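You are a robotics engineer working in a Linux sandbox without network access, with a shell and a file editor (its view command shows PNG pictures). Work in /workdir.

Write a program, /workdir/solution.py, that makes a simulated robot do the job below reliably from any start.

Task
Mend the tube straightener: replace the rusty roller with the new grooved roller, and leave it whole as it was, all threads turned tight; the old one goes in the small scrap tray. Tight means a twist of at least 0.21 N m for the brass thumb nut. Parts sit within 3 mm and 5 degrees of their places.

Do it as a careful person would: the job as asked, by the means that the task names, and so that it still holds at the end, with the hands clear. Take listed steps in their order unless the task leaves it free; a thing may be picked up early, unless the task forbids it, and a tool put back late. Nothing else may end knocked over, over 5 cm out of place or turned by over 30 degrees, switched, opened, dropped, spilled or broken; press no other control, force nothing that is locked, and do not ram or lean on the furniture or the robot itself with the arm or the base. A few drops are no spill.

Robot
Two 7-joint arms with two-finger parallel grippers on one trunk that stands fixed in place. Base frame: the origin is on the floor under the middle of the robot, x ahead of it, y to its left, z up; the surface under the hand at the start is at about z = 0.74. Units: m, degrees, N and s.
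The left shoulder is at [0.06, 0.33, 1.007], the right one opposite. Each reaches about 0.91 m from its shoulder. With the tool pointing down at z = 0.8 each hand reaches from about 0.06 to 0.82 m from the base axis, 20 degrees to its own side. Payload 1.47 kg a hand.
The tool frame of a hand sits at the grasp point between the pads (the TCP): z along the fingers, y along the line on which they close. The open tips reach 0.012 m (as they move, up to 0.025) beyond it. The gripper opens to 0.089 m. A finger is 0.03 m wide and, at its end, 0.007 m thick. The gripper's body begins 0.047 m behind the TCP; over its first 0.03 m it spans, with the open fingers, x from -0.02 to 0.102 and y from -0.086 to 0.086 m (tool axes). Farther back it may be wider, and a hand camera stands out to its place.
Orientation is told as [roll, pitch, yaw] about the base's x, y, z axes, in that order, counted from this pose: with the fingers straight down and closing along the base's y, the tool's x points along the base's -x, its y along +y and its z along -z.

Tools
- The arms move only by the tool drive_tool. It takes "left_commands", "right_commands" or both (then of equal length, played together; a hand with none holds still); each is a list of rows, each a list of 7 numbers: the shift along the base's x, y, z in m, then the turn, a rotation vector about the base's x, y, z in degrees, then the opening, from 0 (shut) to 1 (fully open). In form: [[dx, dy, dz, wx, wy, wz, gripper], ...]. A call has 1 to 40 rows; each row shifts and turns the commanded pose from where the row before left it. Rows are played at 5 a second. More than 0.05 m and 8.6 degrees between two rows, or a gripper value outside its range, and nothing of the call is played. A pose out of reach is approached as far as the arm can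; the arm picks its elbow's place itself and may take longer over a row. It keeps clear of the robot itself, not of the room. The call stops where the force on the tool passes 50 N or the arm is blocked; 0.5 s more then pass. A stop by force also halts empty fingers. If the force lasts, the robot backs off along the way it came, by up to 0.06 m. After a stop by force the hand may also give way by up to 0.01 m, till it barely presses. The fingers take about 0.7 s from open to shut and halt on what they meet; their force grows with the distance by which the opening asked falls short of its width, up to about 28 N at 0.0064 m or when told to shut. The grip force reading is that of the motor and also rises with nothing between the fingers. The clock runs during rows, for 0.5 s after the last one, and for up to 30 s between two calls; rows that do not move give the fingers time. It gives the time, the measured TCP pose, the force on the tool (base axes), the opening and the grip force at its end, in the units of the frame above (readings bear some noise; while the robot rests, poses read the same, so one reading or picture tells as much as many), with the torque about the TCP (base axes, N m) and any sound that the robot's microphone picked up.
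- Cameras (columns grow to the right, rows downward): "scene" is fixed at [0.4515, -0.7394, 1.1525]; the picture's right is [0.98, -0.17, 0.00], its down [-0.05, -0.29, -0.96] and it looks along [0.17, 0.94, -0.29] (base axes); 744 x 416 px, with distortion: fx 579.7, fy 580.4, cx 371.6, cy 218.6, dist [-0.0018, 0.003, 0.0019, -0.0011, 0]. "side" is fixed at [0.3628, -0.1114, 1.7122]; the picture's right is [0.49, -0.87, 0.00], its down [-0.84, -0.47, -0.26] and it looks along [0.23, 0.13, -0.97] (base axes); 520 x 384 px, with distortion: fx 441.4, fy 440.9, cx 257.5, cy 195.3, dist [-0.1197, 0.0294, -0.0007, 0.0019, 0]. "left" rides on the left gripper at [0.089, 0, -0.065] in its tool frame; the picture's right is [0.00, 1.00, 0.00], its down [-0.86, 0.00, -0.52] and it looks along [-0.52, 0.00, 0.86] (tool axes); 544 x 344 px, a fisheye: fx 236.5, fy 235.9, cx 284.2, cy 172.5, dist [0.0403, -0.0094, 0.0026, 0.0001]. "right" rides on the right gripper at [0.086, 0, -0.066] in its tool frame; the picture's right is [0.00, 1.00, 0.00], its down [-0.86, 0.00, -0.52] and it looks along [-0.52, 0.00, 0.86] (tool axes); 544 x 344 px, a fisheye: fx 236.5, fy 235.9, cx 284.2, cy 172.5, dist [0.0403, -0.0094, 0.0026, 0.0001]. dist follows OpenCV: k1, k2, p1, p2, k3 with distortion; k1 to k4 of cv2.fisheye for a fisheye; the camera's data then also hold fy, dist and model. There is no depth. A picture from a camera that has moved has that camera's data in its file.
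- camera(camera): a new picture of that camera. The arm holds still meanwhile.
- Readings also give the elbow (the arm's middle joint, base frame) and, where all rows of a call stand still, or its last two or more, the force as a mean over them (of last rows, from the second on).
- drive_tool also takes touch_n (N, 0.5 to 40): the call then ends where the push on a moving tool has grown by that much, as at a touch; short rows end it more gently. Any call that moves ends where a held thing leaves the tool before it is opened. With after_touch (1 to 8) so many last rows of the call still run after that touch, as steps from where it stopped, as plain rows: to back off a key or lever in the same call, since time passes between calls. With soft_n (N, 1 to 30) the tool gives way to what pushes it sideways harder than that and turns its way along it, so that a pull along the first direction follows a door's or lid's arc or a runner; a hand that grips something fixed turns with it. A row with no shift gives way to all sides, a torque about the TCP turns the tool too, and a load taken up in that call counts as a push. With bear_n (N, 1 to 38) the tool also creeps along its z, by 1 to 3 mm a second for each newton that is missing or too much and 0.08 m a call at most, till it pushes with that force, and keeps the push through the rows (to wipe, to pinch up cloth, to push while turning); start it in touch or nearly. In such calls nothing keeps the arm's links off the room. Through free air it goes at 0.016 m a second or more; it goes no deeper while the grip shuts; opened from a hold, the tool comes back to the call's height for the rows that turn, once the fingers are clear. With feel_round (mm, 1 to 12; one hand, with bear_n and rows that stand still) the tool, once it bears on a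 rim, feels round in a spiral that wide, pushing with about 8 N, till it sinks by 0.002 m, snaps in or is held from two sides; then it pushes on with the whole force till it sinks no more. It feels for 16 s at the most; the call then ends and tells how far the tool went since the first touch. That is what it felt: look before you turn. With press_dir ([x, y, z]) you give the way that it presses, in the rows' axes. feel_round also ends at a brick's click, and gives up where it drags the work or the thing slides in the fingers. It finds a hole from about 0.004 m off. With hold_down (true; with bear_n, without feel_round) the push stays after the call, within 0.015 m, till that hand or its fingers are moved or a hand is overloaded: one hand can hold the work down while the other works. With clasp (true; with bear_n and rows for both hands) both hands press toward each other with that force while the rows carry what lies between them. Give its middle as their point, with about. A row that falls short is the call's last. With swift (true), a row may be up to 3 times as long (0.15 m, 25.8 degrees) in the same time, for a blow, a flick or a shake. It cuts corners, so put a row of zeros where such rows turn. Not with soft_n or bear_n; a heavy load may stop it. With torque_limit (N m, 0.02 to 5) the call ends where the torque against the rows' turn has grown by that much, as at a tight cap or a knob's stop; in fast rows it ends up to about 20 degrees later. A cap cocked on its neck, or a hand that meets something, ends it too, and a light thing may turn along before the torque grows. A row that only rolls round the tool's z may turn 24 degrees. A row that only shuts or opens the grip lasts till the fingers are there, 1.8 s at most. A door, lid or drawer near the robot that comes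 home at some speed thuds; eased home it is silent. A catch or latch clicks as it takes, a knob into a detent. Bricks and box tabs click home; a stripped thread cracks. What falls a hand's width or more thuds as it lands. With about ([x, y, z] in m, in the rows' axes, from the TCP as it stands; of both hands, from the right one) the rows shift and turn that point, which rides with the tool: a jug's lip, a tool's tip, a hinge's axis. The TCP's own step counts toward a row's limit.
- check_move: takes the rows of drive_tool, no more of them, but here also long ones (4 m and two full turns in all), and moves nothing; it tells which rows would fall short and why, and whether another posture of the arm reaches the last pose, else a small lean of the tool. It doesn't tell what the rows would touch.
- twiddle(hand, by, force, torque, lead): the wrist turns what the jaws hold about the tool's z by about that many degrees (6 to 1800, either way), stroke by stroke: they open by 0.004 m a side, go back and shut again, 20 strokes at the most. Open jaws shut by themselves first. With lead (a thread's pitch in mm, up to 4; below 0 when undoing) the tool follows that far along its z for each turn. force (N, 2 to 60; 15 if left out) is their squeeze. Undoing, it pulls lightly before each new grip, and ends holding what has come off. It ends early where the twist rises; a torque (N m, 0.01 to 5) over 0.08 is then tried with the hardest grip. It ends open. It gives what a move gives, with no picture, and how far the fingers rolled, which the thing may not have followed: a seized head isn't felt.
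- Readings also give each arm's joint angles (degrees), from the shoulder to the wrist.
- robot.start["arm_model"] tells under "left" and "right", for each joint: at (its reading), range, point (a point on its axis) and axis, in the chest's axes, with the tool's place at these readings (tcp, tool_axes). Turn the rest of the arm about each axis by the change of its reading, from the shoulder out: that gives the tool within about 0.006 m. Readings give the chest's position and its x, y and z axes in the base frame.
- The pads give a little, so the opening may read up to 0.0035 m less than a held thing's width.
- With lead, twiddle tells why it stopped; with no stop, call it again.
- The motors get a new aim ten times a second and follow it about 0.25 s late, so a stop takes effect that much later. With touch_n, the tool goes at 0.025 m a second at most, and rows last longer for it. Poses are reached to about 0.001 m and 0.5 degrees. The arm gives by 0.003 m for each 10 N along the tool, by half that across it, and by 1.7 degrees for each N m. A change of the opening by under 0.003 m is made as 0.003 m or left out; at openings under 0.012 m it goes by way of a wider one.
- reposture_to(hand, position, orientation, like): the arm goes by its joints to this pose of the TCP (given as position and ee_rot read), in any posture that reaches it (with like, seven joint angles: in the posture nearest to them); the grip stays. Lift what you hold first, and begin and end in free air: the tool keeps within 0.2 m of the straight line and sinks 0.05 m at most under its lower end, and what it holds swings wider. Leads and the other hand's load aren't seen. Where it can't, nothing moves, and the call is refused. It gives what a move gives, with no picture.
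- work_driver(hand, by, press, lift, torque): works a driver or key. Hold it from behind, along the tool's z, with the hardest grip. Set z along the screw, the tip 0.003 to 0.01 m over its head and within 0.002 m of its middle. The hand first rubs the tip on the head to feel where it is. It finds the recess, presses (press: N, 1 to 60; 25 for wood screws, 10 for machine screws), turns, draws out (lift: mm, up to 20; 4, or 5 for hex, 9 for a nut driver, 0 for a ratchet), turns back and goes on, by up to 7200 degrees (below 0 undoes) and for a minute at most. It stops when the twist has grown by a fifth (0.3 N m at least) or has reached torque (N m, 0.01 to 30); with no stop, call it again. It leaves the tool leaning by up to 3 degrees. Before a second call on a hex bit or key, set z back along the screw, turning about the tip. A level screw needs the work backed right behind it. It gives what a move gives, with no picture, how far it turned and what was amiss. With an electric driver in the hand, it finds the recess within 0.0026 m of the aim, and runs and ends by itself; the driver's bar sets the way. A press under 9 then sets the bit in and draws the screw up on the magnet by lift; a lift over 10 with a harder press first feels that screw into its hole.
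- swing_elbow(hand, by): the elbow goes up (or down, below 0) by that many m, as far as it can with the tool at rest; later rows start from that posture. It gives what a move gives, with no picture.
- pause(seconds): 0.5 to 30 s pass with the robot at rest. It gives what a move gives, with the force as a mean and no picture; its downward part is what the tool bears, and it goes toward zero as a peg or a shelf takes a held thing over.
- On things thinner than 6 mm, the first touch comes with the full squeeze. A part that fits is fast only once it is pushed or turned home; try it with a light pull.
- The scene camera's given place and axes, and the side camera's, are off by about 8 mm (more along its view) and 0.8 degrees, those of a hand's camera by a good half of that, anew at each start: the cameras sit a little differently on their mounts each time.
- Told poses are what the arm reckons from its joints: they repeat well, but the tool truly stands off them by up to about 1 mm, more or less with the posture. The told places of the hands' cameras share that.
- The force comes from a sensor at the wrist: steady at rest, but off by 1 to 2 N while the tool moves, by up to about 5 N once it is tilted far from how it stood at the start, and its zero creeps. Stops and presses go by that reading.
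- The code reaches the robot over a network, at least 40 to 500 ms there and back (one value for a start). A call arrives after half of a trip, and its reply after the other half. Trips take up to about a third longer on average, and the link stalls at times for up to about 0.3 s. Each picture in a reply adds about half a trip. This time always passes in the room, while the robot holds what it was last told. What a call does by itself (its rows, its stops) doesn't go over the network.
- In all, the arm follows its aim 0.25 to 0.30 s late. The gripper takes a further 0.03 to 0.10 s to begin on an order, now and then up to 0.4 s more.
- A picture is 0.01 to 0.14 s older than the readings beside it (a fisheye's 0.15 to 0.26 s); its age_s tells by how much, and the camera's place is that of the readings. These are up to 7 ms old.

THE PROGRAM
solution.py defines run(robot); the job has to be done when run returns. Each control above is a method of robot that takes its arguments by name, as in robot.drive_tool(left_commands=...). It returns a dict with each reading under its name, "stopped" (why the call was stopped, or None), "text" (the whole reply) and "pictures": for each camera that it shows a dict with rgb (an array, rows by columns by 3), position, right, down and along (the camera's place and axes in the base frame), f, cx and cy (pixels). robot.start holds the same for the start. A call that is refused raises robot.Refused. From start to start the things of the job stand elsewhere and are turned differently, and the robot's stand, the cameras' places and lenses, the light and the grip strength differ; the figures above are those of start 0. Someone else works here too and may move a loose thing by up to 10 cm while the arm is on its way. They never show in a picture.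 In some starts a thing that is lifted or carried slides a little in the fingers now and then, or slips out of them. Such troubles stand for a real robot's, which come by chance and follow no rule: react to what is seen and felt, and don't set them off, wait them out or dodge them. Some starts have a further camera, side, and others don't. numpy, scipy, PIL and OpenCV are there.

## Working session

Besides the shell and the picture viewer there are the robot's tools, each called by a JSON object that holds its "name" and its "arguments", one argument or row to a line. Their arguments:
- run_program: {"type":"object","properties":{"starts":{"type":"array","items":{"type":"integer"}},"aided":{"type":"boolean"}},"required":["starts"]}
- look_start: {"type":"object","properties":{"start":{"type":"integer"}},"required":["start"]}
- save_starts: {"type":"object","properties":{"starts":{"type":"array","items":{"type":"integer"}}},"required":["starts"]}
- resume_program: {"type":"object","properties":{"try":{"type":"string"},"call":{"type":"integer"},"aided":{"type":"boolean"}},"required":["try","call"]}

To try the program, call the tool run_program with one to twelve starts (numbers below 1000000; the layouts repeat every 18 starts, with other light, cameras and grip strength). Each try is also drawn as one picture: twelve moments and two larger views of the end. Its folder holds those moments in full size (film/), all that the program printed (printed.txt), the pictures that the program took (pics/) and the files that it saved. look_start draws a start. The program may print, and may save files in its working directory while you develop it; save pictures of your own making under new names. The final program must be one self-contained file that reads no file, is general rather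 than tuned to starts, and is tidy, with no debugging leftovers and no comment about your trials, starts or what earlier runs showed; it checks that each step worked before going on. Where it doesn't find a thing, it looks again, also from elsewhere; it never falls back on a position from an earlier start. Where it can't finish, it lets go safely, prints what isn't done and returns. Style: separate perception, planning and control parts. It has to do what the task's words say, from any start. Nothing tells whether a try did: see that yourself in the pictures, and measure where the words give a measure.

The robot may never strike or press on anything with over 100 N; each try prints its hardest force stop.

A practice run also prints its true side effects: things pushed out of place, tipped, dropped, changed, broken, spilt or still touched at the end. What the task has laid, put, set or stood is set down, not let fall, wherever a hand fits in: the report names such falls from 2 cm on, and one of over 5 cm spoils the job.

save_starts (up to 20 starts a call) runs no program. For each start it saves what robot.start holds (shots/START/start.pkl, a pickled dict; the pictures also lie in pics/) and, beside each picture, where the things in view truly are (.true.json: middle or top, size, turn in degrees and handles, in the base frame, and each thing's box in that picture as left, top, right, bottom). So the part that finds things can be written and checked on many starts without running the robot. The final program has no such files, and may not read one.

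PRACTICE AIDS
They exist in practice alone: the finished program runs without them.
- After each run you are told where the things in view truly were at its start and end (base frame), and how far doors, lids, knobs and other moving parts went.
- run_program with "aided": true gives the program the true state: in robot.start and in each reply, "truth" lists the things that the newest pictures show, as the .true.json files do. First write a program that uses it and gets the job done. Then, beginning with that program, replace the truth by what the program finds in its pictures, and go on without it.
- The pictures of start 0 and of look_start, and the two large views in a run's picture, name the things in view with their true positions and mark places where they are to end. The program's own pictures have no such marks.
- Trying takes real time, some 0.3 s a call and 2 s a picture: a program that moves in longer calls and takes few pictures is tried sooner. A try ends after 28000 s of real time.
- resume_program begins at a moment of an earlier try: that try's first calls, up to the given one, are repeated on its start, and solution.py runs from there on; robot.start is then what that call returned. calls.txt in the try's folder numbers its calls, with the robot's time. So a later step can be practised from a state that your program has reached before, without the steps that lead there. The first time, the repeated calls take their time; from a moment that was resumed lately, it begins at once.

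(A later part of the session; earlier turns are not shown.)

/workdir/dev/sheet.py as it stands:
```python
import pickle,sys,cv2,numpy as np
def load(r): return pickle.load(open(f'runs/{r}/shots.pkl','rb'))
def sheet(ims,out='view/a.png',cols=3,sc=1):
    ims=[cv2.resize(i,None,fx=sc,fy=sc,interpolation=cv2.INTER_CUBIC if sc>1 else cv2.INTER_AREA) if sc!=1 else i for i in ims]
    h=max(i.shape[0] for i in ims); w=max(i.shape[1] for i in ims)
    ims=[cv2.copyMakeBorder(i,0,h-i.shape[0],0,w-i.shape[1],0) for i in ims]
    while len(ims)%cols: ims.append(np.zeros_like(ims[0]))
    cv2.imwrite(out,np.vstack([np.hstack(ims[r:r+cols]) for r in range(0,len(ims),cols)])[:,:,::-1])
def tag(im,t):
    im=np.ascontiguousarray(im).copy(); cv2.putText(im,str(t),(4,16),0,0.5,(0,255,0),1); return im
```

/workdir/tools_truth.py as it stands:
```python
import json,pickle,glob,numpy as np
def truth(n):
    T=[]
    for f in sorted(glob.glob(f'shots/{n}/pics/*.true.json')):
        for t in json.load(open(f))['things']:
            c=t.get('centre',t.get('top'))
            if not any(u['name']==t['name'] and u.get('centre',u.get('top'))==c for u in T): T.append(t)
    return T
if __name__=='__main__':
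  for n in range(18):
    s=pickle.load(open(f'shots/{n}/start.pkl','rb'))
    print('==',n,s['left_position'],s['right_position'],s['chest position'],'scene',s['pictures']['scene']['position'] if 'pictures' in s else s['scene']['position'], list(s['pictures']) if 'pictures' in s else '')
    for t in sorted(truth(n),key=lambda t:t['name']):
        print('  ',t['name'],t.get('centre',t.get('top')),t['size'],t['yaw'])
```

```bash
cd /workdir && cat src2/d_scene.py src2/e_planning.py
```

```text
def measure_held(view, tool, kind, hold):
    """Refine `hold`, a held part's pose in the tool frame; None if the part has slid down or swung."""
    frame = Pose(tool.place(hold.place([0, 0, kind.height])), tool.axes)
    part = frame.relative(tool.carry(hold))
    edges, turn = place_edges(part, kind.edges), 0.02 * bool(kind.period)
    free, agreement = fit_pose(view, frame, edges, [0.004, 0.002, 0.003, 0, 0.1, turn], (6, 4, 3, 2, 1.5))
    moved = frame.relative(free)
    if agreement < AGREED or abs(moved.origin[2]) > 0.0025 or moved.lean > 4:
        return None
    frame, _ = fit_pose(view, frame.at(*moved.origin[:2], 0), edges, [0.003, 0.003, 0, 0, 0, turn])
    return tool.relative(frame.carry(part))


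@dataclass(eq=False)
class Thing:
    """One part. It sits on the straightener's pins at `seat`, lies loose at `pose`, or is held or lost."""
    kind: Kind
    home: tuple = None       # where it belongs; like the seat, a point in the straightener's frame
    seat: tuple = None
    pose: Pose = None
    disturbed: bool = False

    @property
    def proud(self):
        """How far over its home it sits."""
        return self.seat[2] - self.home[2]


class Scene:
    """What is believed about the straightener and the loose things, and how pictures update it."""

    def __init__(self):
        def seated(kind, places, z):
            return [Thing(kind, (*place, z), (*place, z)) for place in places]

        self.base = None
        self.rollers = seated(NEW_ROLLER, LONG_ROW + SHORT_ROW, ROLLER_SEAT)
        self.bars = seated(LONG_BAR, [LONG_ROW[1]], BAR_SEAT) + seated(SHORT_BAR, [(SHORT_ROW[0][0], 0.0)], BAR_SEAT)
        self.nuts = seated(NUT, STUDS, NUT_SEAT)
        self.spare, self.tray = Thing(NEW_ROLLER), Thing(TRAY)
        self.things = [*self.rollers, *self.bars, *self.nuts, self.spare, self.tray]

    # ---- what stands where

    def pose_of(self, thing):
        return self.base.at(*thing.seat) if thing.seat else thing.pose

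    def part_solids(self, without=()):
        """The solids of all parts whose place is known; the tray counts with its floor and its four walls."""
        solids = [thing.kind.solid(self.pose_of(thing)) for thing in self.things
                  if self.pose_of(thing) and thing is not self.tray and thing not in without]
        solids += [Solid(self.base.at(*stud, STUD_TOP - 0.015), (0.004, 0.015)) for stud in STUDS]
        if self.tray.pose and self.tray not in without:
            (x, y), z = TRAY.half, TRAY.height / 2
            for side in (-1, 1):
                solids += [Solid(self.tray.pose.at(side * (x - 0.002), 0, z), (0.002, y, z)),
                           Solid(self.tray.pose.at(0, side * (y - 0.002), z), (x, 0.002, z))]
        return solids

    def solids(self, without=()):
        feet = Solid(self.base.at(*BASE_MIDDLE, 0.008), (0.028, 0.137, 0.008))
        return [BASE.solid(self.base.at(*BASE_MIDDLE, 0)), feet] + self.part_solids(without)

    def in_tray(self, point):
        return bool(self.tray.pose) and all(np.abs(self.tray.pose.local(point)[:2]) < TRAY.half)

    # ---- the straightener

    def base_edges(self):
        """Edges of the straightener and of those parts that still sit on it as they did."""
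        return np.vstack([BASE.edges] + [thing.kind.edges + [*thing.seat, 0, 0, 0]
                                         for thing in self.things if thing.seat and not thing.disturbed])

    def spot_base(self, views):
        """Take the straightener's rough pose from the view that shows it best; tells whether one does."""
        score, pose = max((spot(view, BASE, WORK_AREA, 0.005, np.arange(0, 360, 6))[0] for view in views),
                          key=lambda match: match[0])
        if score > 0.4:
            self.base = pose
        return score > 0.4

    def calibrate(self, views):
        """Fit a camera's mount and the straightener's pose together; gives the mount, or None."""
        edges, base, found = self.base_edges(), self.base, []
        for view in views:
            self.base = spot(view, BASE, (*base.origin[:2], 0.04, 0.04), 0.002, base.yaw + np.arange(-6, 7, 2))[0][1]
            seen = visible_edges(view, self.base, edges, self.part_solids())
            pose, agreement = fit_pose(view, self.base, edges, [0.005] * 3 + [0.015] * 3, (7, 5, 3, 2, 1.5),
                                       self.part_solids())
            if agreement > AGREED:
                found.append((view, seen, find_edges(view, place_edges(pose, seen), 1.5)))
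        self.base = base
        if len(found) < 3:
            return None

        def sights(change):
            for view, _, _ in found:
                view.set_mount(change[:6])
            return [(view, place_edges(base.nudged(change[6:]), seen)) for view, seen, _ in found]

        freedom, change = np.array([0.006] * 3 + [0.012] * 3 + [0.02, 0.02, 0, 0, 0, 0.1]), np.zeros(12)
        for spread_px in (20, 2):
            change, _ = settle(sights, [matches for _, _, matches in found], change, freedom, spread_px)
        change, agreement = fit_edges(sights, freedom, (2, 1.5), change)
        if agreement < AGREED:
            return None
        self.base = base.nudged(change[6:])
        return change[:6]

    def refit_base(self, view, held=()):
        """Refine the straightener's pose as this view shows it; tells whether that worked."""
        pose, agreement = fit_pose(view, self.base, self.base_edges(), [0.002, 0.002, 0.0005, 0, 0, 0.01],
                                   solids=self.part_solids() + list(held))
        if agreement > AGREED:
            self.base = Pose.level(*pose.origin[:2], BENCH, pose.yaw)
        return agreement > AGREED

    def rusty_roller(self, views):
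        """The roller on the straightener whose top is clearly the most rust-coloured, or None."""
        def rust(roller):
            pose, others = self.pose_of(roller), self.part_solids([roller])
            seen = [(view, visible_edges(view, pose, RUSTY_ROLLER.pattern[0][1], others)) for view in views]
            return np.mean([view.share(("rust",), pose.place(points[None, :, :3])).mean()
                            for view, points in seen if len(points) > 4] or [0.0])

        ranked = sorted(self.rollers, key=rust)
        return ranked[-1] if rust(ranked[-1]) > 2 * rust(ranked[-2]) else None

    # ---- single parts

    def see_on_pins(self, thing, view):
        """Update how high a part sits on the pins of its home; tells whether it is seen there."""
        if not thing.home or any(other.seat and other.home == thing.home for other in self.things if other is not thing):
            return False
        home, others = self.base.at(*thing.home), self.part_solids([thing])
        fits = [fit_pose(view, home.at(0, 0, z), thing.kind.edges, [0.0003, 0.0003, 0.003, 0, 0, 0], (3, 2, 1.5), others)
                for z in np.arange(0.0, STUD_TOP - thing.home[2] + 0.004, 0.004)]
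        pose, agreement = max(fits, key=lambda fit: fit[1])
        if agreement > AGREED:
            thing.seat, thing.pose = (*thing.home[:2], pose.origin[2] - BENCH), None
        return agreement > AGREED

    def find(self, thing, view, area, floor=0.0, held=()):
        """Where a loose thing stands within the area on a floor at this height, as (certainty, pose)."""
        kind = thing.kind
        others = [solid for solid in self.solids(without=[thing]) if solid.top > BENCH + floor + 0.002] + list(held)
        cell, yaws = (0.003, np.arange(0, kind.period, 4)) if kind.period else (0.0012, [0.0])
        best = (0.0, None)
        for score, pose in spot(view, kind, area, cell, yaws, floor, others):
            pose, agreement = fit_pose(view, pose, kind.edges, [0.004, 0.004, 0, 0, 0, 0.05 * bool(kind.period)],
                                       solids=others)
            best = max(best, (score * agreement, pose), key=lambda match: match[0])
        return best

    def see_nearby(self, thing, view, held=()):
        """Update a loose thing's pose from a view of where it was; tells whether it is there or close by."""
        x, y, z = thing.pose.origin
        for half, needed in ((0.015, LIKELY), (0.13, SURE)):
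            certainty, pose = self.find(thing, view, (x, y, half, half), z - BENCH, held)
            if certainty > needed:
                thing.pose = pose
                return True
        return False

    def see_anywhere(self, thing, views):
        """Look for a thing all over the bench, in the tray and on the straightener; tells whether it is found."""
        matches = [self.find(thing, view, WORK_AREA) for view in views]
        if thing.home:
            matches += [self.find(thing, view, (*self.base.place([*BASE_MIDDLE, 0])[:2], 0.12, 0.12), floor)
                        for view in views for floor in LEDGES]
        certainty, pose = max(matches, key=lambda match: match[0])
        if certainty > SURE:
            thing.seat, thing.pose = None, pose
            if thing is not self.tray and self.in_tray(pose.origin):
                pose.origin[2] = BENCH + TRAY_FLOOR
        return certainty > SURE


# ======================================================================================
# Planning
# ======================================================================================

TRAVEL = BENCH + 0.13        # tool height at which hands and what they hold clear the straightener
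TILTS = (0, 20, 30, 45)
WRIST_TURNS = np.arange(30, 286, 15)     # yaws that a wrist holds well, counted toward its own side


class Reach:
    """How far one arm reaches, from the robot's own model of it."""

    def __init__(self, start, side):
        model = start["arm_model"][side]
        shoulder, elbow, wrist = (np.array(model["point"][joint]) for joint in (1, 3, 5))
        offset = np.array(model["tool_axes"]) @ (model["tcp"] - wrist)
        self.shoulder = start["chest position"] + shoulder
        self.length = np.linalg.norm(elbow - shoulder) + np.linalg.norm(wrist - elbow) - 0.006
        self.wrist_back, self.wrist_aside = offset[2], math.hypot(*offset[:2])

    def spare(self, tool):
        """How much farther the arm could stretch with the tool at this pose."""
        x, y, z = tool.local(self.shoulder)
        return self.length - math.hypot(math.hypot(x, y) - self.wrist_aside, z + self.wrist_back)

    def limited(self, position, yaw, tilt):
        """The position, drawn level toward the shoulder until it is within reach."""
        position = np.array(position, float)
        inward = (self.shoulder - position) * [1, 1, 0] / apart(self.shoulder, position)
        for _ in range(4):
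            position += inward * max(0.0, -self.spare(tool_pose(position, yaw, tilt)))
        return position


def tool_pose(position, yaw, tilt=0.0):
    return Pose(np.array(position, float), attitude(yaw, tilt).as_matrix() @ TOOL_DOWN)


@dataclass
class Grip:
    """A hand's pose about a part, and the opening with which it comes and goes."""
    hand: object
    position: np.ndarray
    yaw: float
    tilt: float
    gap: float

    @property
    def tool(self):
        return tool_pose(self.position, self.yaw, self.tilt)

    @property
    def above(self):
        return np.array([*self.position[:2], TRAVEL])

    def in_reach(self):
        return all(self.hand.reach.spare(tool_pose(position, self.yaw, self.tilt)) > 0
                   for position in (self.position, self.above))


def grips_on(hand, kind, pose, tilts, gap):
    """All grips of one hand, within its reach, on a level part."""
    yaws = hand.sign * WRIST_TURNS + wrap(pose.yaw, 15)
    if kind.period:
        yaws = [yaw for yaw in wrap(pose.yaw, 180) + np.arange(-270, 271, 180)
                if WRIST_TURNS[0] <= hand.sign * yaw <= WRIST_TURNS[-1]]
    for tilt in tilts:
        lean = math.radians(tilt)
        height = kind.tips + tip_reach(kind.width) * math.cos(lean) + 0.015 * math.sin(lean)
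        for yaw in yaws:
            back = -0.012 * tool_pose(pose.origin, yaw, tilt).axes[:, 2] * [1, 1, 0]
            grip = Grip(hand, pose.origin + back + height * UP, float(yaw), tilt, gap)
            if grip.in_reach():
                yield grip


def unseen_ground(scene, pose):
    """A slope behind the work, which stands for whatever leans there, such as the instruction card."""
    foot = max(pose.origin[0] + 0.04, scene.base.place([*BASE_MIDDLE, 0])[0] + 0.09)
    return Solid(Pose(np.array([foot, pose.origin[1], BENCH]), attitude(0, 30).as_matrix()).at(0.2, 0, 0), (0.2, 1, 1))


def grip_cost(grip, obstacles):
    """Lower for a grip with room round it, an upright tool and little turning of the wrist."""
    hand = finger_solids(grip.tool, grip.gap) + [palm_solid(grip.tool)]
    room = distance_to(obstacles, np.vstack([solid.outline() for solid in hand])).min()
    cramped = 10 * max(0.0, 1 - room / 0.012) + 100 * (room < 0)
    return cramped + grip.tilt / 10 + abs(grip.hand.sign * grip.yaw - 90) / 300


def plan_pick(scene, hands, working, thing, serves):
    """The best grip on a thing; `serves(hand, tilt)` tells whether a grip would do for its goal too."""
    pose = scene.pose_of(thing)
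    obstacles = scene.solids(without=[thing]) + [unseen_ground(scene, pose)]
    options = []
    for hand in hands:
        for tilt in TILTS[:1] if thing.seat else TILTS:
            detour = (0 if serves(hand, tilt) else 20) + 0.5 * (hand is not working)
            for play in (0.012,) if thing.seat else (0.024, 0.012):
                for grip in grips_on(hand, thing.kind, pose, [tilt], thing.kind.width + play):
                    stretch = 3 * max(0.0, 1 - hand.reach.spare(grip.tool) / 0.06)
                    options.append((grip_cost(grip, obstacles) + detour + stretch + (0.024 - play) * 100, grip))
    cost, grip = min(options, key=lambda option: option[0], default=(math.inf, None))
    if cost >= 100:
        raise Trouble(f"no hand can get at the {thing.kind.name}")
    return grip


def plan_place(scene, hand, thing, poses, tilt):
    """The best of some (cost, pose) places for what a hand holds, as (grip, pose); None if none will do."""
    best = (100.0, None)
    for cost, pose in sorted(poses, key=lambda place: place[0]):
        if cost >= best[0]:
            break
        obstacles = scene.solids(without=[thing]) + [unseen_ground(scene, pose)]
        for grip in grips_on(hand, thing.kind, pose, [tilt], thing.kind.width + 0.012):
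            best = min(best, (cost + grip_cost(grip, obstacles), (grip, pose)), key=lambda option: option[0])
    return best[1]


def parking_places(scene, hands, thing, taken):
    """Clear places on the bench by the straightener, as (cost, pose); `taken` are places to shun."""
    obstacles = scene.solids(without=[thing])
    middle = scene.base.place([*BASE_MIDDLE, 0])
    places = []
    for x, y, z in bench_grid((middle[0] - 0.05, middle[1], 0.08, 0.34), 0.02).reshape(-1, 3):
        pose = Pose.level(x, y, z, scene.base.yaw)
        room = distance_to(obstacles, thing.kind.solid(pose).outline(0.016)).min()
        if room > 0.025 and all(apart(pose.origin, other) > 0.08 for other in taken):
            beyond = sum(hand.reach.spare(tool_pose((x, y, TRAVEL), 0)) < 0.02 for hand in hands)
            places.append((10 * apart(pose.origin, middle) + 4 * max(0.0, 1 - room / 0.055) + 3 * beyond, pose))
    return places


def tray_places(scene):
    """Places on the tray's floor, as (cost, pose), the middle first."""
    return [(200 * math.hypot(x, y), scene.tray.pose.at(x, y, TRAY_FLOOR))
            for x in (-0.015, 0, 0.015) for y in (-0.03, 0, 0.03)]


def nearest_hand(hands, point):
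    return min(hands, key=lambda hand: apart(hand.reach.shoulder, point))


def view_from(hand, target, yaw, height):
    """A tool position within reach from which the hand's camera looks at a point of the bench."""
    aside = attitude(yaw).apply([0.089 - 0.35 * (height + 0.065 - BENCH), 0, 0])
    return hand.reach.limited([target[0] + aside[0], target[1] + aside[1], height], yaw, 0)
```

```bash
cd /workdir && cat src2/f_control.py
```

```text
# ======================================================================================
# Control
# ======================================================================================

class Hand:
    """One arm. Rows are steps from the commanded pose, which is never told, so `aim` keeps track of it."""

    def __init__(self, robot, side):
        self.robot, self.side, self.sign = robot, side, 1 if side == "left" else -1
        self.reach = Reach(robot.start, side)
        self.reply = robot.start
        self.mount = None
        self.opening = 1.0
        self.load, self.hold = None, None    # the held thing, and its pose in the tool frame
        self.resync()

    def reading(self, name):
        return self.reply[f"{self.side}_{name}"]

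    @property
    def position(self):
        return np.array(self.reading("position"))

    @property
    def rotation(self):
        return Rotation.from_euler("xyz", self.reading("ee_rot"), degrees=True)

    @property
    def tool(self):
        return Pose(self.position, self.rotation.as_matrix() @ TOOL_DOWN)

    @property
    def gap(self):
        return self.reading("finger_gap")

    @property
    def held(self):
        """The pose of what the hand holds."""
        return self.tool.carry(self.hold)

    def resync(self):
        """Take the measured pose for the commanded one."""
        self.aim, self.aim_rotation, self.doubt = self.position, self.rotation, 0.001 ** 2
        wrist = self.sign * (self.reading("joint angles")[6] + 145)
        self.yaw = wrist + wrap(self.tool.yaw - wrist)
        self.tilt = math.degrees(math.asin(self.tool.axes[2, 0]))

    def play(self, rows, **options):
        """Play rows of shift and turn; tells whether a touch ended them. Other stops are troubles."""
        for first in range(0, len(rows), 40):
            part = np.array(rows[first:first + 40], float)
            commands = {f"{self.side}_commands": [[*row, self.opening] for row in part.tolist()]}
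            self.reply = self.robot.drive_tool(**commands, **options)
            stop = self.reply["stopped"] or ""
            if stop or "bear_n" in options or "out of reach" in self.reply["text"]:
                self.resync()
                if "as was asked" in stop or ("bear_n" in options and "left the tool" not in stop):
                    return True
                raise Trouble(f"the {self.side} hand was stopped: {stop or 'out of reach'}")
            for row in part:
                self.aim = self.aim + row[:3]
                self.aim_rotation = Rotation.from_rotvec(row[3:], degrees=True) * self.aim_rotation
        return False

    def rows_to(self, position, yaw, tilt, step=0.025):
        start, end = np.array([*self.aim, self.yaw, self.tilt]), np.array([*position, yaw, tilt])
        count = math.ceil(max(np.linalg.norm((end - start)[:3]) / step, (np.linalg.norm((end - start)[3:]) + 1) / 7.8))
        rows, last, last_rotation = [], self.aim, self.aim_rotation
        for waypoint in np.linspace(start, end, count + 1)[1:]:
            point, rotation = self.reach.limited(waypoint[:3], *waypoint[3:]), attitude(*waypoint[3:])
            rows.append([*(point - last), *(rotation * last_rotation.inv()).as_rotvec(degrees=True)])
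            last, last_rotation = point, rotation
        return rows

    def move(self, position, yaw=None, tilt=None, step=0.025, **options):
        """Go straight to a pose; tells whether a touch ended the move."""
        yaw, tilt = self.yaw if yaw is None else yaw, self.tilt if tilt is None else tilt
        distance = np.linalg.norm(position - self.aim)
        touched = self.play(self.rows_to(position, yaw, tilt, step), **options)
        if not touched:
            self.yaw, self.tilt = yaw, tilt
            if distance > 0.002 and not options:
                self.learn_aim()
        return touched

    def learn_aim(self):
        """After a move through free air, draw the believed aim toward the measured pose."""
        self.doubt += 0.00012 ** 2
        gain = self.doubt / (self.doubt + 0.00035 ** 2)
        self.aim, self.doubt = self.aim + gain * (self.position - self.aim), self.doubt * (1 - gain)
        error = (self.rotation * self.aim_rotation.inv()).as_rotvec()
        self.aim_rotation = Rotation.from_rotvec(0.3 * error) * self.aim_rotation

    def rise(self, height=TRAVEL):
        if self.aim[2] < height - 0.002:
            self.move([*self.aim[:2], height], step=0.01)

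    def travel(self, position, yaw, tilt=0.0):
        """Go to a pose at or over the travel height, rising first."""
        self.rise()
        rows = [[*map(float, row), self.opening] for row in self.rows_to(position, yaw, tilt)[:40]]
        if "every row is in reach" not in self.robot.check_move(**{f"{self.side}_commands": rows})["text"]:
            self.rise(TRAVEL + 0.08)
            self.unfold([*position[:2], TRAVEL + 0.08], yaw, tilt)
        self.move(position, yaw, tilt)

    def unfold(self, position, yaw, tilt=0.0):
        """Go to a pose high over the bench with the elbow up and ahead, where no joint is near its end."""
        position = self.reach.limited(position, yaw, tilt)
        ahead, aside, _ = position - self.reach.shoulder
        inward = -self.sign * math.degrees(math.atan2(aside, ahead))
        self.reply = self.robot.reposture_to(
            hand=self.side, position=position.tolist(),
            orientation=attitude(yaw, tilt).as_euler("xyz", degrees=True).tolist(),
            like=[inward - 15, 15, 15, 100, 0, 70, self.sign * yaw + inward - 180])
        self.resync()

    def lower(self, position, touch=5.0, step=0.005):
        """Go down to a position with care; tells whether the hand touched something on the way."""
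        return self.move(position, step=step, touch_n=touch)

    def grip(self, gap):
        self.opening = min(1.0, gap / FULL_GAP)
        self.play([np.zeros(6)])

    def release(self, gap):
        self.load = None
        self.grip(gap)
        self.rise()

    def roll(self, by):
        count = math.ceil(abs(by) / 22.5)
        self.play([[0, 0, 0, 0, 0, by / count]] * count)
        self.yaw += by

    def feel_in(self, push):
        """Bear down and feel round for the hole."""
        self.play([np.zeros(6)] * 10, bear_n=push, feel_round=3)

    def twiddle(self, by):
        """Turn a nut on, stroke by stroke; tells whether the twist rose to that of a tight nut."""
        self.reply = self.robot.twiddle(hand=self.side, by=by, force=15, lead=1000 * NUT_PITCH, torque=NUT_TWIST)
        self.resync()
        self.opening = self.gap / FULL_GAP
        return "rose to the torque" in (self.reply["stopped"] or "")

    def holds(self, kind):
        return abs(self.gap - kind.width) < 0.004

    def view_of(self, picture):
        return View(picture, np.zeros(6) if self.mount is None else self.mount, finger_solids(self.tool, self.gap))

    def look(self):
        self.reply = self.robot.pause(seconds=0.5)
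        return self.view_of(self.robot.camera(camera=self.side)["pictures"][self.side])

    def unpark(self):
        self.unfold(self.reach.shoulder + [0.48, -0.18 * self.sign, -0.02], 45 * self.sign)

    def park(self):
        self.rise(TRAVEL + 0.05)
        self.opening = 1.0
        self.move(self.reach.shoulder + [0.27, 0.07 * self.sign, 0.02], 30 * self.sign, 0.0)
```

```bash
cd /workdir && cat src2/g_job.py; cat dev/hooks.py; cat dev/lib.py
```

```text
# ======================================================================================
# The job
# ======================================================================================

TRIES = 5


def anyhow(hand, tilt):
    return True


class Job:
    def __init__(self, robot):
        self.robot = robot
        self.hands = [Hand(robot, "left"), Hand(robot, "right")]
        self.working = None
        self.scene = Scene()
        self.rusty, self.bar, self.nuts = None, None, []     # the parts that have to come off

    def use(self, hand):
        """Make this the working hand, with the other one out of its way."""
        if hand is not self.working:
            for other in self.hands:
                if other is not hand:
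                    other.park()
            hand.unpark()
            self.working = hand
        return hand

    # ---- looking

    def views_of(self, target, turns=(30, 160), height=TRAVEL + 0.05):
        """Views of a place of the bench from several sides."""
        hand = self.use(nearest_hand(self.hands, target))
        hand.opening = 1.0
        for turn in turns:
            hand.travel(view_from(hand, target, hand.sign * turn, height), hand.sign * turn)
            yield hand.look()

    def sweep(self, near=None):
        """Views, first of a given place and then of the whole bench."""
        if near is not None:
            yield from self.views_of(near, (90, 30, 160))
        for y in (-0.2, -0.42, 0.05, 0.3):
            yield from self.views_of((WORK_AREA[0], y))

    def search(self, thing, near=None):
        thing.seat, thing.pose = None, None
        for view in self.sweep(near):
            if self.scene.see_on_pins(thing, view) or self.scene.see_anywhere(thing, [view]):
                return
        raise Trouble(f"the {thing.kind.name} was not found")

    def calibrate(self, hand):
        """Find how the hand's camera sits on its mount, from views all round the straightener."""
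        self.use(hand)
        views = []
        for turns in ((25, 20, 95, 170), (220, 130, 55)):
            for turn in turns:
                target = self.scene.base.place([0.02, 0.0 if views else 0.08 * hand.sign, 0.0])
                yaw, height = hand.sign * turn, TRAVEL + (0.005 if views else 0.07)
                hand.travel(view_from(hand, target, yaw, height), yaw)
                views.append(hand.look())
            for view in views:
                view.set_mount(np.zeros(6))
            hand.mount = self.scene.calibrate(views)
            if hand.mount is not None:
                for view in views:
                    view.set_mount(hand.mount)
                return views
        raise Trouble(f"the {hand.side} camera could not be calibrated")

    def check_load(self, hand):
        """See that the held part is still in the fingers as it was taken; gives the view."""
        view, kind = hand.look(), hand.load.kind
        hold = measure_held(view, hand.tool, kind, hand.hold) if hand.holds(kind) else None
        if hold is None:
            raise Trouble(f"the {kind.name} has slipped in the fingers")
        hand.hold = hold
        return view

    def check_on_pins(self, thing):
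        """Measure how high a part sits on its pins, from where the hand is and if need be from elsewhere."""
        view = self.working.look()
        self.scene.refit_base(view)
        if not self.scene.see_on_pins(thing, view):
            self.search(thing, self.scene.base.place(thing.home))
        if not thing.seat:
            raise Trouble(f"the {thing.kind.name} is not on its pins")

    # ---- taking and setting down

    def approach(self, thing, serves=anyhow):
        """Bring a hand's open fingers round a thing, as it is seen from close by; gives the grip."""
        scene = self.scene
        for _ in range(TRIES):
            grip, planned = plan_pick(scene, self.hands, self.working, thing, serves), scene.pose_of(thing)
            hand = self.use(grip.hand)
            hand.opening = grip.gap / FULL_GAP
            hand.travel(grip.above, grip.yaw, grip.tilt)
            view = hand.look()
            if thing.seat:
                scene.refit_base(view)
            elif not scene.see_nearby(thing, view):
                self.search(thing, planned.origin)
                continue
            pose = scene.pose_of(thing)
            turn = wrap(pose.yaw - planned.yaw, thing.kind.period) if thing.kind.period else 0.0
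            if apart(pose.origin, planned.origin) > 0.008 or abs(turn) > 5:
                continue
            grip.position += pose.origin - planned.origin
            grip.yaw += turn
            hand.move(grip.above, grip.yaw)
            if not hand.lower(grip.position) or hand.position[2] < grip.position[2] + 0.002:
                return grip
        raise Trouble(f"the fingers did not get round the {thing.kind.name}")

    def take(self, thing, serves=anyhow):
        """Get a thing into a hand at the travel height; gives the hand."""
        grip = self.approach(thing, serves)
        hand = grip.hand
        if thing.kind is NUT and thing.seat:
            self.unscrew(hand, thing, grip)
        else:
            hand.grip(0)
            if not hand.holds(thing.kind):
                raise Trouble(f"the fingers missed the {thing.kind.name}")
            hand.hold = hand.tool.relative(self.scene.pose_of(thing))
        if thing.seat and hand.move(grip.above, step=0.005, touch_n=18):
            raise Trouble(f"the {thing.kind.name} does not come off")
        hand.load, thing.seat, thing.pose, thing.disturbed = thing, None, None, True
        hand.rise()
        self.check_load(hand)
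        return hand

    def set_down(self, hand, grip, pose):
        """Lower what the hand holds until it stands at the pose, and let go; tells whether it does."""
        thing = hand.load
        hand.travel(grip.above, grip.yaw, grip.tilt)
        down = hand.aim[2] + pose.origin[2] - hand.held.origin[2]
        hand.lower([*grip.position[:2], down + 0.008])
        touched = hand.lower([*grip.position[:2], down - 0.008], touch=3.0, step=0.002)
        if not hand.holds(thing.kind):
            raise Trouble(f"the {thing.kind.name} has slipped out")
        if not touched or hand.position[2] > down + 0.013:
            hand.rise()
            return False
        standing = hand.held
        thing.pose = Pose.level(*standing.origin[:2], pose.origin[2], standing.yaw)
        hand.release(grip.gap)
        return True

    def lay_aside(self, hand):
        """Set what the hand holds down on a clear place of the bench."""
        thing, taken = hand.load, []
        for _ in range(TRIES):
            places = parking_places(self.scene, self.hands, thing, taken)
            place = plan_place(self.scene, hand, thing, places, hand.tilt)
            if place is None:
                break
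            if self.set_down(hand, *place):
                return
            taken.append(place[1].origin)
        raise Trouble(f"there is no clear place for the {thing.kind.name}")

    def fetch(self, thing, serves):
        """Get a thing into a grip that does for its goal, by way of the bench where the first does not."""
        for _ in range(3):
            hand = self.take(thing, serves)
            if serves(hand, hand.tilt):
                return hand
            self.lay_aside(hand)
        raise Trouble(f"no hand can bring the {thing.kind.name} to its place")

    def recover(self, thing):
        """After a setback, empty the hand and find the thing again."""
        hand = self.working
        if hand.load and hand.holds(thing.kind):
            self.lay_aside(hand)
        else:
            near = hand.position
            hand.release(max(hand.gap, thing.kind.width + 0.012))
            self.search(thing, near)

    def insist(self, step, thing):
        """Do a step on a thing, and after each setback do it again from where things then stand."""
        for attempt in range(TRIES):
            try:
                if attempt:
                    self.recover(thing)
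                return step(thing)
            except (Trouble, self.robot.Refused) as trouble:
                if attempt == TRIES - 1:
                    raise
                print(f"Trying again: {trouble}")

    # ---- work on the straightener

    def unscrew(self, hand, nut, grip):
        """Turn a nut by half turns until it lifts off its stud, and keep hold of it."""
        start = 130 * hand.sign - 90
        for stroke in range(24):
            proud = min(nut.proud + stroke * NUT_PITCH / 2, THREAD)
            hand.move(grip.position + (proud - nut.proud) * UP, step=0.004)
            hand.roll(start - hand.yaw)
            hand.grip(0)
            if not hand.holds(NUT):
                raise Trouble("the fingers missed the thumb nut")
            nut.disturbed = True
            hand.roll(180)
            if proud > THREAD - 0.6 * NUT_PITCH:
                hand.hold = hand.tool.relative(self.scene.base.at(*nut.home).at(0, 0, proud + NUT_PITCH / 2))
                if not hand.move(hand.aim + 0.016 * UP, step=0.002, touch_n=6) and hand.holds(NUT):
                    return
            hand.grip(grip.gap)
        raise Trouble("the thumb nut does not come off")

    def line_up(self, hand):
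        """Hover with the held part just over its pins and bring it in line by sight."""
        scene, kind = self.scene, hand.load.kind
        for _ in range(3):
            hand.move(hand.aim + (BENCH + STUD_TOP + 0.006 - hand.held.origin[2]) * UP, step=0.006)
            if not scene.refit_base(self.check_load(hand), [kind.solid(hand.held)]):
                raise Trouble("the straightener is not seen clearly")
            error = scene.base.place(hand.load.home) - hand.held.origin
            turn = wrap(scene.base.yaw - hand.held.yaw, kind.period) if kind.period else 0.0
            hand.move([*(hand.position + error)[:2], hand.aim[2]], hand.yaw + turn)
            if math.hypot(*error[:2]) < 0.002 and abs(turn) < 1:
                return

    def slide_on(self, hand, allowed):
        """Lower the held part over its pins until it is at most `allowed` over its home, and let go."""
        scene, thing = self.scene, hand.load
        place = plan_place(scene, hand, thing, [(0.0, scene.base.at(*thing.home))], 0)
        if place is None:
            raise Trouble(f"the {thing.kind.name} cannot be brought to its pins")
        grip = place[0]
        hand.travel(grip.above, grip.yaw)
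        for _ in range(3):
            self.line_up(hand)
            home = hand.aim[2] + BENCH + thing.home[2] - hand.held.origin[2]
            hand.lower([*hand.aim[:2], home - 0.004], step=0.002)
            for _ in range(2):
                if hand.position[2] > home + allowed:
                    hand.feel_in(8)
                    hand.lower([*hand.aim[:2], home - 0.004], step=0.002)
            if hand.position[2] < home + allowed:
                thing.seat = thing.home
                return hand.release(grip.gap)
        raise Trouble(f"the {thing.kind.name} does not go over its pins")

    def take_off(self, thing):
        if thing.seat or thing.pose.origin[2] > BENCH + 0.001:
            self.lay_aside(self.take(thing))

    def put_on(self, thing):
        """Put a part on its pins: a nut on the start of its thread, the others all the way down."""
        def serves(hand, tilt):
            return tilt < 5 and any(grips_on(hand, thing.kind, self.scene.base.at(*thing.home), [0], 0.0))

        allowed = 0.003 + THREAD * (thing.kind is NUT)
        if not thing.seat or thing.proud > allowed:
            self.slide_on(self.fetch(thing, serves), allowed)
            self.check_on_pins(thing)
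            if thing.proud > allowed:
                raise Trouble(f"the {thing.kind.name} does not sit right")

    def fasten(self, nut):
        """Screw a nut down until its twist is that of a tight one, and see that it is home."""
        self.put_on(nut)
        grip = self.approach(nut)
        hand = grip.hand
        for call in range(8):
            sunk = min(2 * call * NUT_PITCH, max(0.0, nut.proud))
            hand.move(grip.position - sunk * UP, 90 * hand.sign, 0.0, step=0.004)
            if hand.twiddle(720):
                break
        else:
            raise Trouble("a thumb nut does not come tight")
        hand.release(grip.gap)
        hand.move(grip.above, 90 * hand.sign, 0.0)
        self.check_on_pins(nut)
        if nut.proud > 0.0015:
            self.take_off(nut)
            raise Trouble("a thumb nut binds before it is home")

    def sight_tray(self, hand):
        """Update the tray's pose from where the hand is; tells whether it was seen."""
        view = hand.look()
        held = [hand.load.kind.solid(hand.held)] if hand.load else []
        return self.scene.see_nearby(self.scene.tray, view, held)

    def scrap(self, roller):
        """Set a roller down in the tray, unless it is seen there already."""
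        scene = self.scene

        def serves(hand, tilt):
            return any(any(grips_on(hand, roller.kind, pose, [tilt], 0.0)) for _, pose in tray_places(scene))

        if not (roller.pose and scene.in_tray(roller.pose.origin)):
            hand = self.fetch(roller, serves)
            for _ in range(TRIES):
                before, place = scene.tray.pose, plan_place(scene, hand, roller, tray_places(scene), hand.tilt)
                if place is None:
                    break
                hand.travel(place[0].above + 0.03 * UP, place[0].yaw, place[0].tilt)
                if not self.sight_tray(hand):
                    break
                if apart(scene.tray.pose.origin, before.origin) < 0.008 and self.set_down(hand, *place):
                    break
            if hand.load:
                self.lay_aside(hand)
        self.check_scrap(roller)

    def check_scrap(self, roller):
        scene = self.scene
        view = next(self.views_of(scene.tray.pose.origin, [90], TRAVEL + 0.02))
        if not scene.see_nearby(scene.tray, view):
            self.search(scene.tray, scene.tray.pose.origin)
        if not scene.see_nearby(roller, view):
            self.search(roller, roller.pose.origin)
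        if not (roller.pose and scene.in_tray(roller.pose.origin)):
            raise Trouble("the rusty roller is not in the tray")

    # ---- the steps

    def survey(self):
        """Find the straightener, calibrate both hand cameras on it and find the loose things."""
        scene = self.scene
        views = [hand.view_of(self.robot.start["pictures"][hand.side]) for hand in self.hands]
        if not scene.spot_base(views) and not any(scene.spot_base([view]) for view in self.sweep()):
            raise Trouble("the straightener was not found")
        views = [view for hand in self.hands for view in self.calibrate(hand)]
        self.rusty = scene.rusty_roller(views)
        if self.rusty is None:
            raise Trouble("no roller looks rusty")
        self.rusty.kind, scene.spare.home = RUSTY_ROLLER, self.rusty.home
        self.bar = next(bar for bar in scene.bars if bar.home[0] == self.rusty.home[0])
        self.nuts = [nut for nut in scene.nuts if nut.home[0] == self.rusty.home[0]]
        for thing in (scene.tray, scene.spare):
            if not scene.see_anywhere(thing, views):
                self.search(thing)

    def steps(self):
        """The job's steps in their order, as (what is to be done, function)."""
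        def each(step, things):
            return lambda: [self.insist(step, thing) for thing in things()]

        return [
            ("find the straightener, the tray and the new roller", self.survey),
            ("take off the nuts and the tie bar", each(self.take_off, lambda: [*self.nuts, self.bar])),
            ("put the rusty roller in the tray", each(self.scrap, lambda: [self.rusty])),
            ("fit the new roller and the tie bar", each(self.put_on, lambda: [self.scene.spare, self.bar])),
            ("screw all nuts tight",
             each(self.fasten, lambda: sorted(self.scene.nuts, key=lambda nut: nut not in self.nuts))),
            ("see that the rusty roller is still in the tray", each(self.scrap, lambda: [self.rusty])),
        ]

    def clear_hands(self):
        """Set down whatever is still held and draw the working hand back."""
        hand = self.working
        if hand and hand.load and hand.holds(hand.load.kind):
            self.lay_aside(hand)
        if hand:
            hand.release(min(hand.gap + 0.012, FULL_GAP))
            hand.park()


def run(robot):
    job = Job(robot)
    left_to_do = job.steps()
    try:
        while left_to_do:
            left_to_do[0][1]()
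            left_to_do.pop(0)
    except (Trouble, robot.Refused) as trouble:
        print(f"Stopped: {trouble}")
        print("Not done: " + "; ".join(name for name, _ in left_to_do))
    try:
        job.clear_hands()
    except (Trouble, robot.Refused) as trouble:
        print(f"The hands could not be drawn clear: {trouble}")
    if not left_to_do:
        print("The new roller is in, all nuts are tight and the rusty roller is in the tray.")


# ---- development hooks (not part of the final program)
import pickle as _pk, traceback as _tb, time as _time, functools as _ft
_LOG=open('log.txt','w'); _SHOTS=[]; _JOB=[None]; _STACK=[]
def _log(*a): print('  '*len(_STACK)+' '.join(map(str,a)),file=_LOG,flush=True)
def _fmt(x):
    if isinstance(x,Pose): return '<%.4f %.4f %.4f y%.1f l%.1f>'%(*x.origin,x.yaw,x.lean)
    if isinstance(x,Thing): return x.kind.name
    if isinstance(x,Hand): return x.side
    if isinstance(x,Grip): return 'Grip(%s %s y%.0f t%.0f g%.3f)'%(x.hand.side,_fmt(x.position),x.yaw,x.tilt,x.gap)
    if isinstance(x,(float,np.floating)): return '%.4g'%x
    if isinstance(x,np.ndarray): return '['+' '.join('%.4f'%v for v in x.ravel()[:6])+']'
    if isinstance(x,View): return 'view%s'%getattr(x,'n','')
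    if isinstance(x,(tuple,list)): return '('+','.join(_fmt(v) for v in x[:5])+')'
    if callable(x): return 'f'
    if isinstance(x,Kind): return x.name
    return str(x)[:40]
class _Proxy:
    def __init__(s,r): s.r=r; s.start=r.start; s.n=0; s.truth=None
    def __getattr__(s,name):
        f=getattr(s.r,name)
        if name=='Refused': return f
        def g(**kw):
            r=f(**kw); s.n+=1
            if r.get('truth'): s.truth=r['truth']
            if name in('camera','pause','check_move'): return r
            side=kw.get('hand') or ('left' if 'left_commands' in kw else 'right'); k=side+'_'
            opt={a:b for a,b in kw.items() if 'commands' not in a and a!='hand'}
            ex=' | '.join(x for x in r['text'].split('\n') if not x.startswith(('time_s','left_','right_','chest','stops so far')) and 'joints allow' not in x)
            ex=ex.replace('the force on the tool changed by as much as was asked','TOUCH').split('; the commanded')[0]+' '+' '.join(x for x in r['text'].split('\n')[-4:] if x.startswith(('fingers rolled','strokes','sound')))
            _log('#%d t%.0f %s n%d'%(s.n,r['time_s'],side[0],len(kw.get(k+'commands',[]))),opt or '','p',r[k+'position'],'e',r[k+'ee_rot'],'F',r[k+'contact_force'],'Mz',r[k+'moment'][2],'gap',r[k+'finger_gap'],'gf',r[k+'grip_force'],'q',[round(q) for q in r[k+'joint angles']],ex[:200])
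            return r
        return g
def _trace(cls,name):
    f=getattr(cls,name) if cls else globals()[name]
    def g(*a,**k):
        _log('>',name,*[_fmt(x) for x in (a[1:] if cls else [])]); _STACK.append(name)
        try: r=f(*a,**k)
        except Exception as e:
            _STACK.pop(); _log('!',name,repr(e)); raise
        _STACK.pop()
        if r is not None: _log('<',name,_fmt(r))
        return r
    if cls: setattr(cls,name,g)
    else: globals()[name]=g
def _leaf(cls,name):
    f=getattr(cls,name) if cls else globals()[name]
    def g(*a,**k):
        r=f(*a,**k); _log('=',name,*[_fmt(x) for x in (a[1:] if cls else []) if not isinstance(x,list)],'->',_fmt(r),*([_fmt(a[0].base)] if name in('refit_base','calibrate','spot_base') else [_fmt(a[1].seat)] if name=='see_on_pins' else [_fmt(a[3])] if name=='measure_held' else [])); return r
    if cls: setattr(cls,name,g)
    else: globals()[name]=g
for _n in list(vars(Job)):
    if callable(getattr(Job,_n)) and not _n.startswith('_') and _n not in('use','steps','sweep','views_of','sight_tray','check_load'): _trace(Job,_n)
for _c,_n in [(Scene,n) for n in vars(Scene) if n in('find','refit_base','calibrate','spot_base','rusty_roller','see_on_pins')]+[(None,'plan_pick'),(None,'plan_place'),(None,'measure_held')]:
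    if _c is None or hasattr(_c,_n): _leaf(_c,_n)
_look=Hand.look
def _look2(h):
    v=_look(h); v.n=h.robot.n; sc=_JOB[0].scene; P=lambda p:p and (p.origin,p.axes)
    _SHOTS.append(dict(n=v.n,side=h.side,stack=list(_STACK),pic={k:x for k,x in v.picture.items() if k!='rgb'},tool=P(h.tool),gap=h.gap,mount=h.mount,truth=h.robot.truth,base=P(sc.base),
        things=[(t.kind.name,t.seat,P(t.pose),t.disturbed) for t in sc.things],load=h.load and sc.things.index(h.load),hold=P(h.hold)))
    _log('* look',v.n,*([ '%s%s/%d'%(t['name'].split()[0],t['centre'],t.get('tilt',0)) for t in h.robot.truth if 'centre' in t and apart(t['centre'],h.position)<0.03] if h.robot.truth else []))
    return v
Hand.look=_look2
_init=Job.__init__
def _init2(j,r): _JOB[0]=j; _init(j,r)
Job.__init__=_init2
_run=run
def run(robot):
    try: _run(_Proxy(robot)); _log('END')
    except Exception as e: _log(_tb.format_exc()); print('FAILED',repr(e))
    finally: _pk.dump(_SHOTS,open('meta.pkl','wb'))
import sys,glob,pickle; sys.path.insert(0,'dev'); sys.path.insert(0,'.')
from sheet import *
from tools_truth import truth
for f in sorted(glob.glob('src2/*.py')): exec(compile(open(f).read(),f,'exec'))
np.set_printoptions(precision=2,suppress=True,linewidth=160)
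def toolpose(p,r): return Pose(np.array(p),Rotation.from_euler('xyz',r,degrees=True).as_matrix()@TOOL_DOWN)
def draw(v,pts,im=None,sc=2,col=(0,255,0)):
    if im is None: im=cv2.resize(v.rgb,None,fx=sc,fy=sc,interpolation=cv2.INTER_CUBIC)
    for p in v.project(pts[:,:3]): cv2.circle(im,tuple(np.round((p*sc+(sc-1)/2)*16).astype(int).tolist()),14,col,-1,cv2.LINE_AA,4)
    return im
PAL=dict(wood=(190,150,110),orange=(255,130,0),red=(220,0,0),rust=(110,50,20),brass=(255,255,0),steel=(200,220,255),black=(40,40,160),dark=(0,0,0))
def classes(v): return (sum(v.shares[k][...,None]*np.array(PAL[k]) for k in PAL)*(0.4+0.6*v.open[...,None])).astype(np.uint8)
_M={}
def meta(r):
    if r not in _M:
        _M[r]=pickle.load(open(f'runs/{r}/meta.pkl','rb'))
        fs=sorted((f for f in glob.glob(f'runs/{r}/pics/*.png') if '/000_' not in f),key=lambda f:int(f.split('/')[-1].split('_')[0]))
        for m,f in zip(_M[r],fs): m['file']=f
    return _M[r]
def mview(r,m):
    if isinstance(m,int): m=[x for x in meta(r) if x['n']==m][0]
    pic=dict(m['pic']); pic['rgb']=cv2.imread(m['file'])[:,:,::-1].copy()
    mount=m['mount']
    if mount is None: mount=next((x['mount'] for x in meta(r) if x['side']==m['side'] and x['mount'] is not None),np.zeros(6))
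    v=View(pic,mount,finger_solids(Pose(*m['tool']),m['gap'])); v.m=m; v.n=m['n']; v.run=r
    return v
def mscene(m):
    sc=Scene(); sc.base=m['base'] and Pose(*m['base'])
    for t,(name,seat,pose,dist) in zip(sc.things,m['things']):
        t.seat=seat; t.pose=pose and Pose(*pose); t.disturbed=dist
        if name=='rusty roller': t.kind=RUSTY_ROLLER
    sc.spare.home=sc.rollers[1].home
    return sc
def crop(v,pts,sc=3,half=110):
    im=draw(v,pts,sc=sc); c=v.project(pts[:,:3]); c=c[(c>-500).all(1)].mean(0)*sc; h=half*sc
    im=cv2.copyMakeBorder(im,h,h,h,h,0); x,y=int(c[0]),int(c[1]); return im[y:y+2*h,x:x+2*h]
KINDS={k.name:k for k in (NEW_ROLLER,RUSTY_ROLLER,NUT,LONG_BAR,SHORT_BAR,TRAY)}
```

```bash
cd /workdir && cp -r src2 src2_v2 && cat dev/slips.py && cat dev/sheet.py && ls runs | tail -30 && tail -40 runs/017_start48/log.txt | cut -c1-220
```

```text
import sys,glob,re,pickle,numpy as np
for d in sorted(glob.glob(f'runs/{sys.argv[1]}_*')):
    L=open(d+'/log.txt').read().split('\n'); M=pickle.load(open(d+'/meta.pkl','rb'))
    for i,l in enumerate(L):
        if 'left the tool' in l and l.strip().startswith('#') or ('measure_held' in l and '-> None' in l):
            n=int(re.search(r'#(\d+)',l).group(1)) if '#' in l else int(re.findall(r'look (\d+)','\n'.join(L[:i]))[-1])
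            before=[m for m in M if m['n']<n and m['load'] is not None]; after=[m for m in M if m['n']>=n]
            if not before or not after or not after[0]['truth']: print(d[5:],l.strip()[:200]); continue
            b=before[-1] if after[0]['load'] is None else after[0]; name=b['things'][b['load']][0]; key=name.split()[-1] if name!='rusty roller' else 'rusty'
            prev=[x for x in L[:i] if x.strip().startswith('#')][-1]
            pos=lambda s:re.search(r' p (\[[^]]*\])',s).group(1); t=lambda s:re.search(r' t(\d+)',s).group(1)
            old=[x['centre'] for x in b['truth'] if 'centre' in x]
            new=[(x['centre'],x['tilt'],x['yaw']) for a in after[:1] for x in a['truth'] if 'centre' in x and key in x['name'] and (a is b and np.linalg.norm(x['centre']-b['tool'][0])<.05 or min(np.linalg.norm(np.array(o)-x['centre']) for o in old)>.004)]
            print(d[5:],n,name,*(('LOST',pos(prev),t(prev),'->',pos(l),t(l),re.search(r' n\d+',l).group(0),re.search(r'row \d+',l).group(0)) if '#' in l else ('SLID',b['stack'][-1],b['tool'][0])),'now',new)
import pickle,sys,cv2,numpy as np
def load(r): return pickle.load(open(f'runs/{r}/shots.pkl','rb'))
def sheet(ims,out='view/a.png',cols=3,sc=1):
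    ims=[cv2.resize(i,None,fx=sc,fy=sc,interpolation=cv2.INTER_CUBIC if sc>1 else cv2.INTER_AREA) if sc!=1 else i for i in ims]
    h=max(i.shape[0] for i in ims); w=max(i.shape[1] for i in ims)
    ims=[cv2.copyMakeBorder(i,0,h-i.shape[0],0,w-i.shape[1],0) for i in ims]
    while len(ims)%cols: ims.append(np.zeros_like(ims[0]))
    cv2.imwrite(out,np.vstack([np.hstack(ims[r:r+cols]) for r in range(0,len(ims),cols)])[:,:,::-1])
def tag(im,t):
    im=np.ascontiguousarray(im).copy(); cv2.putText(im,str(t),(4,16),0,0.5,(0,255,0),1); return im
013_start16
014_start40
014_start42
014_start47
014_start52
015_start52
016_start42
016_start47
016_start49
016_start50
016_start52
016_start54
016_start55
016_start56
016_start61
016_start62
016_start64
016_start66
017_start41
017_start43
017_start44
017_start45
017_start46
017_start48
017_start51
017_start53
017_start57
017_start58
017_start60
017_start63
            = find rusty roller view494 (0.62,0,0.3,0.56) -> (0.2566,<0.4981 0.1991 0.7400 y-0.0 l0.0>)
            = find rusty roller view494 (0.5876,-0.1221,0.12,0.12) 0.03 -> (0,None)
            = find rusty roller view494 (0.5876,-0.1221,0.12,0.12) 0.055 -> (0,None)
            = find rusty roller view494 (0.5876,-0.1221,0.12,0.12) 0.066 -> (0,None)
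            #496 t645 l n8  p [0.502, 0.2011, 0.9202] e [-0.2, 0.2, 29.9] F [0.2, -0.3, -0.2] Mz -0.02 gap 0.0888 gf 0.1 q [14, 1, 2, 124, 0, 55, -134]  
            * look 498 rusty[0.498, 0.198, 0.752]/0
            = see_on_pins rusty roller view498 -> False None
            = find rusty roller view498 (0.62,0,0.3,0.56) -> (0.4634,<0.4981 0.1989 0.7400 y-0.0 l0.0>)
            = find rusty roller view498 (0.5876,-0.1221,0.12,0.12) 0.03 -> (0.1331,<0.5503 -0.0265 0.7700 y-0.0 l0.0>)
            = find rusty roller view498 (0.5876,-0.1221,0.12,0.12) 0.055 -> (0.08321,<0.5449 -0.0306 0.7950 y-0.0 l0.0>)
            = find rusty roller view498 (0.5876,-0.1221,0.12,0.12) 0.066 -> (0.08437,<0.5607 -0.0019 0.8060 y-0.0 l0.0>)
          = plan_pick -> Grip(left [0.4981 0.1989 0.7665] y90 t0 g0.070)
          #500 t650 l n8  p [0.4986, 0.1983, 0.8695] e [0.2, -0.1, 90.1] F [0.0, -0.6, 0.2] Mz -0.01 gap 0.07 gf 0.1 q [15, 5, 1, 128, 0, 47, -73]  
          * look 502 rusty[0.498, 0.198, 0.752]/0
          = find rusty roller view502 (0.4981,0.1989,0.015,0.015) 0 () -> (0.22,<0.4983 0.1991 0.7400 y-0.0 l0.0>)
          = find rusty roller view502 (0.4981,0.1989,0.13,0.13) 0 () -> (0.22,<0.4983 0.1991 0.7400 y-0.0 l0.0>)
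          > search rusty roller [0.4981 0.1989 0.7400]
            #504 t652 l n3  p [0.4977, 0.2021, 0.9195] e [0.0, -0.1, 90.0] F [-0.2, 0.0, 0.2] Mz -0.02 gap 0.0888 gf 0.1 q [15, 0, 1, 124, 0, 55, -74]  
            * look 506 rusty[0.498, 0.198, 0.752]/0
            = see_on_pins rusty roller view506 -> False None
            = find rusty roller view506 (0.62,0,0.3,0.56) -> (0.05019,<0.6613 0.1698 0.7400 y-0.0 l0.0>)
            = find rusty roller view506 (0.5876,-0.1221,0.12,0.12) 0.03 -> (0,None)
            = find rusty roller view506 (0.5876,-0.1221,0.12,0.12) 0.055 -> (0,None)
            = find rusty roller view506 (0.5876,-0.1221,0.12,0.12) 0.066 -> (0,None)
            #508 t657 l n8  p [0.501, 0.2007, 0.9195] e [0.0, 0.0, 29.8] F [-0.2, -0.2, 0.0] Mz -0.01 gap 0.0888 gf 0.0 q [14, 1, 2, 124, 0, 55, -134]  
            * look 510 rusty[0.498, 0.198, 0.752]/0
            = see_on_pins rusty roller view510 -> False None
            = find rusty roller view510 (0.62,0,0.3,0.56) -> (0.4852,<0.4980 0.1992 0.7400 y-0.0 l0.0>)
            = find rusty roller view510 (0.5876,-0.1221,0.12,0.12) 0.03 -> (0.1293,<0.5491 -0.0258 0.7700 y-0.0 l0.0>)
            = find rusty roller view510 (0.5876,-0.1221,0.12,0.12) 0.055 -> (0.08346,<0.5444 -0.0305 0.7950 y-0.0 l0.0>)
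            = find rusty roller view510 (0.5876,-0.1221,0.12,0.12) 0.066 -> (0.09891,<0.5603 -0.0020 0.8060 y-0.0 l0.0>)
        ! approach Trouble('the fingers did not get round the rusty roller')
      ! take Trouble('the fingers did not get round the rusty roller')
    ! fetch Trouble('the fingers did not get round the rusty roller')
  ! scrap Trouble('the fingers did not get round the rusty roller')
! insist Trouble('the fingers did not get round the rusty roller')
> clear_hands
  #511 t659 l n1  p [0.501, 0.2007, 0.9195] e [-0.1, 0.0, 29.9] F [0.0, 0.0, 0.4] Mz -0.02 gap 0.0888 gf 0.1 q [14, 1, 2, 124, 0, 55, -134]  
  #512 t662 l n12  p [0.3304, 0.4, 1.0264] e [-0.2, 0.0, 29.9] F [-0.3, -0.3, -0.2] Mz -0.01 gap 0.0888 gf 0.0 q [9, -42, -17, 141, -12, 80, -152]  
END
```

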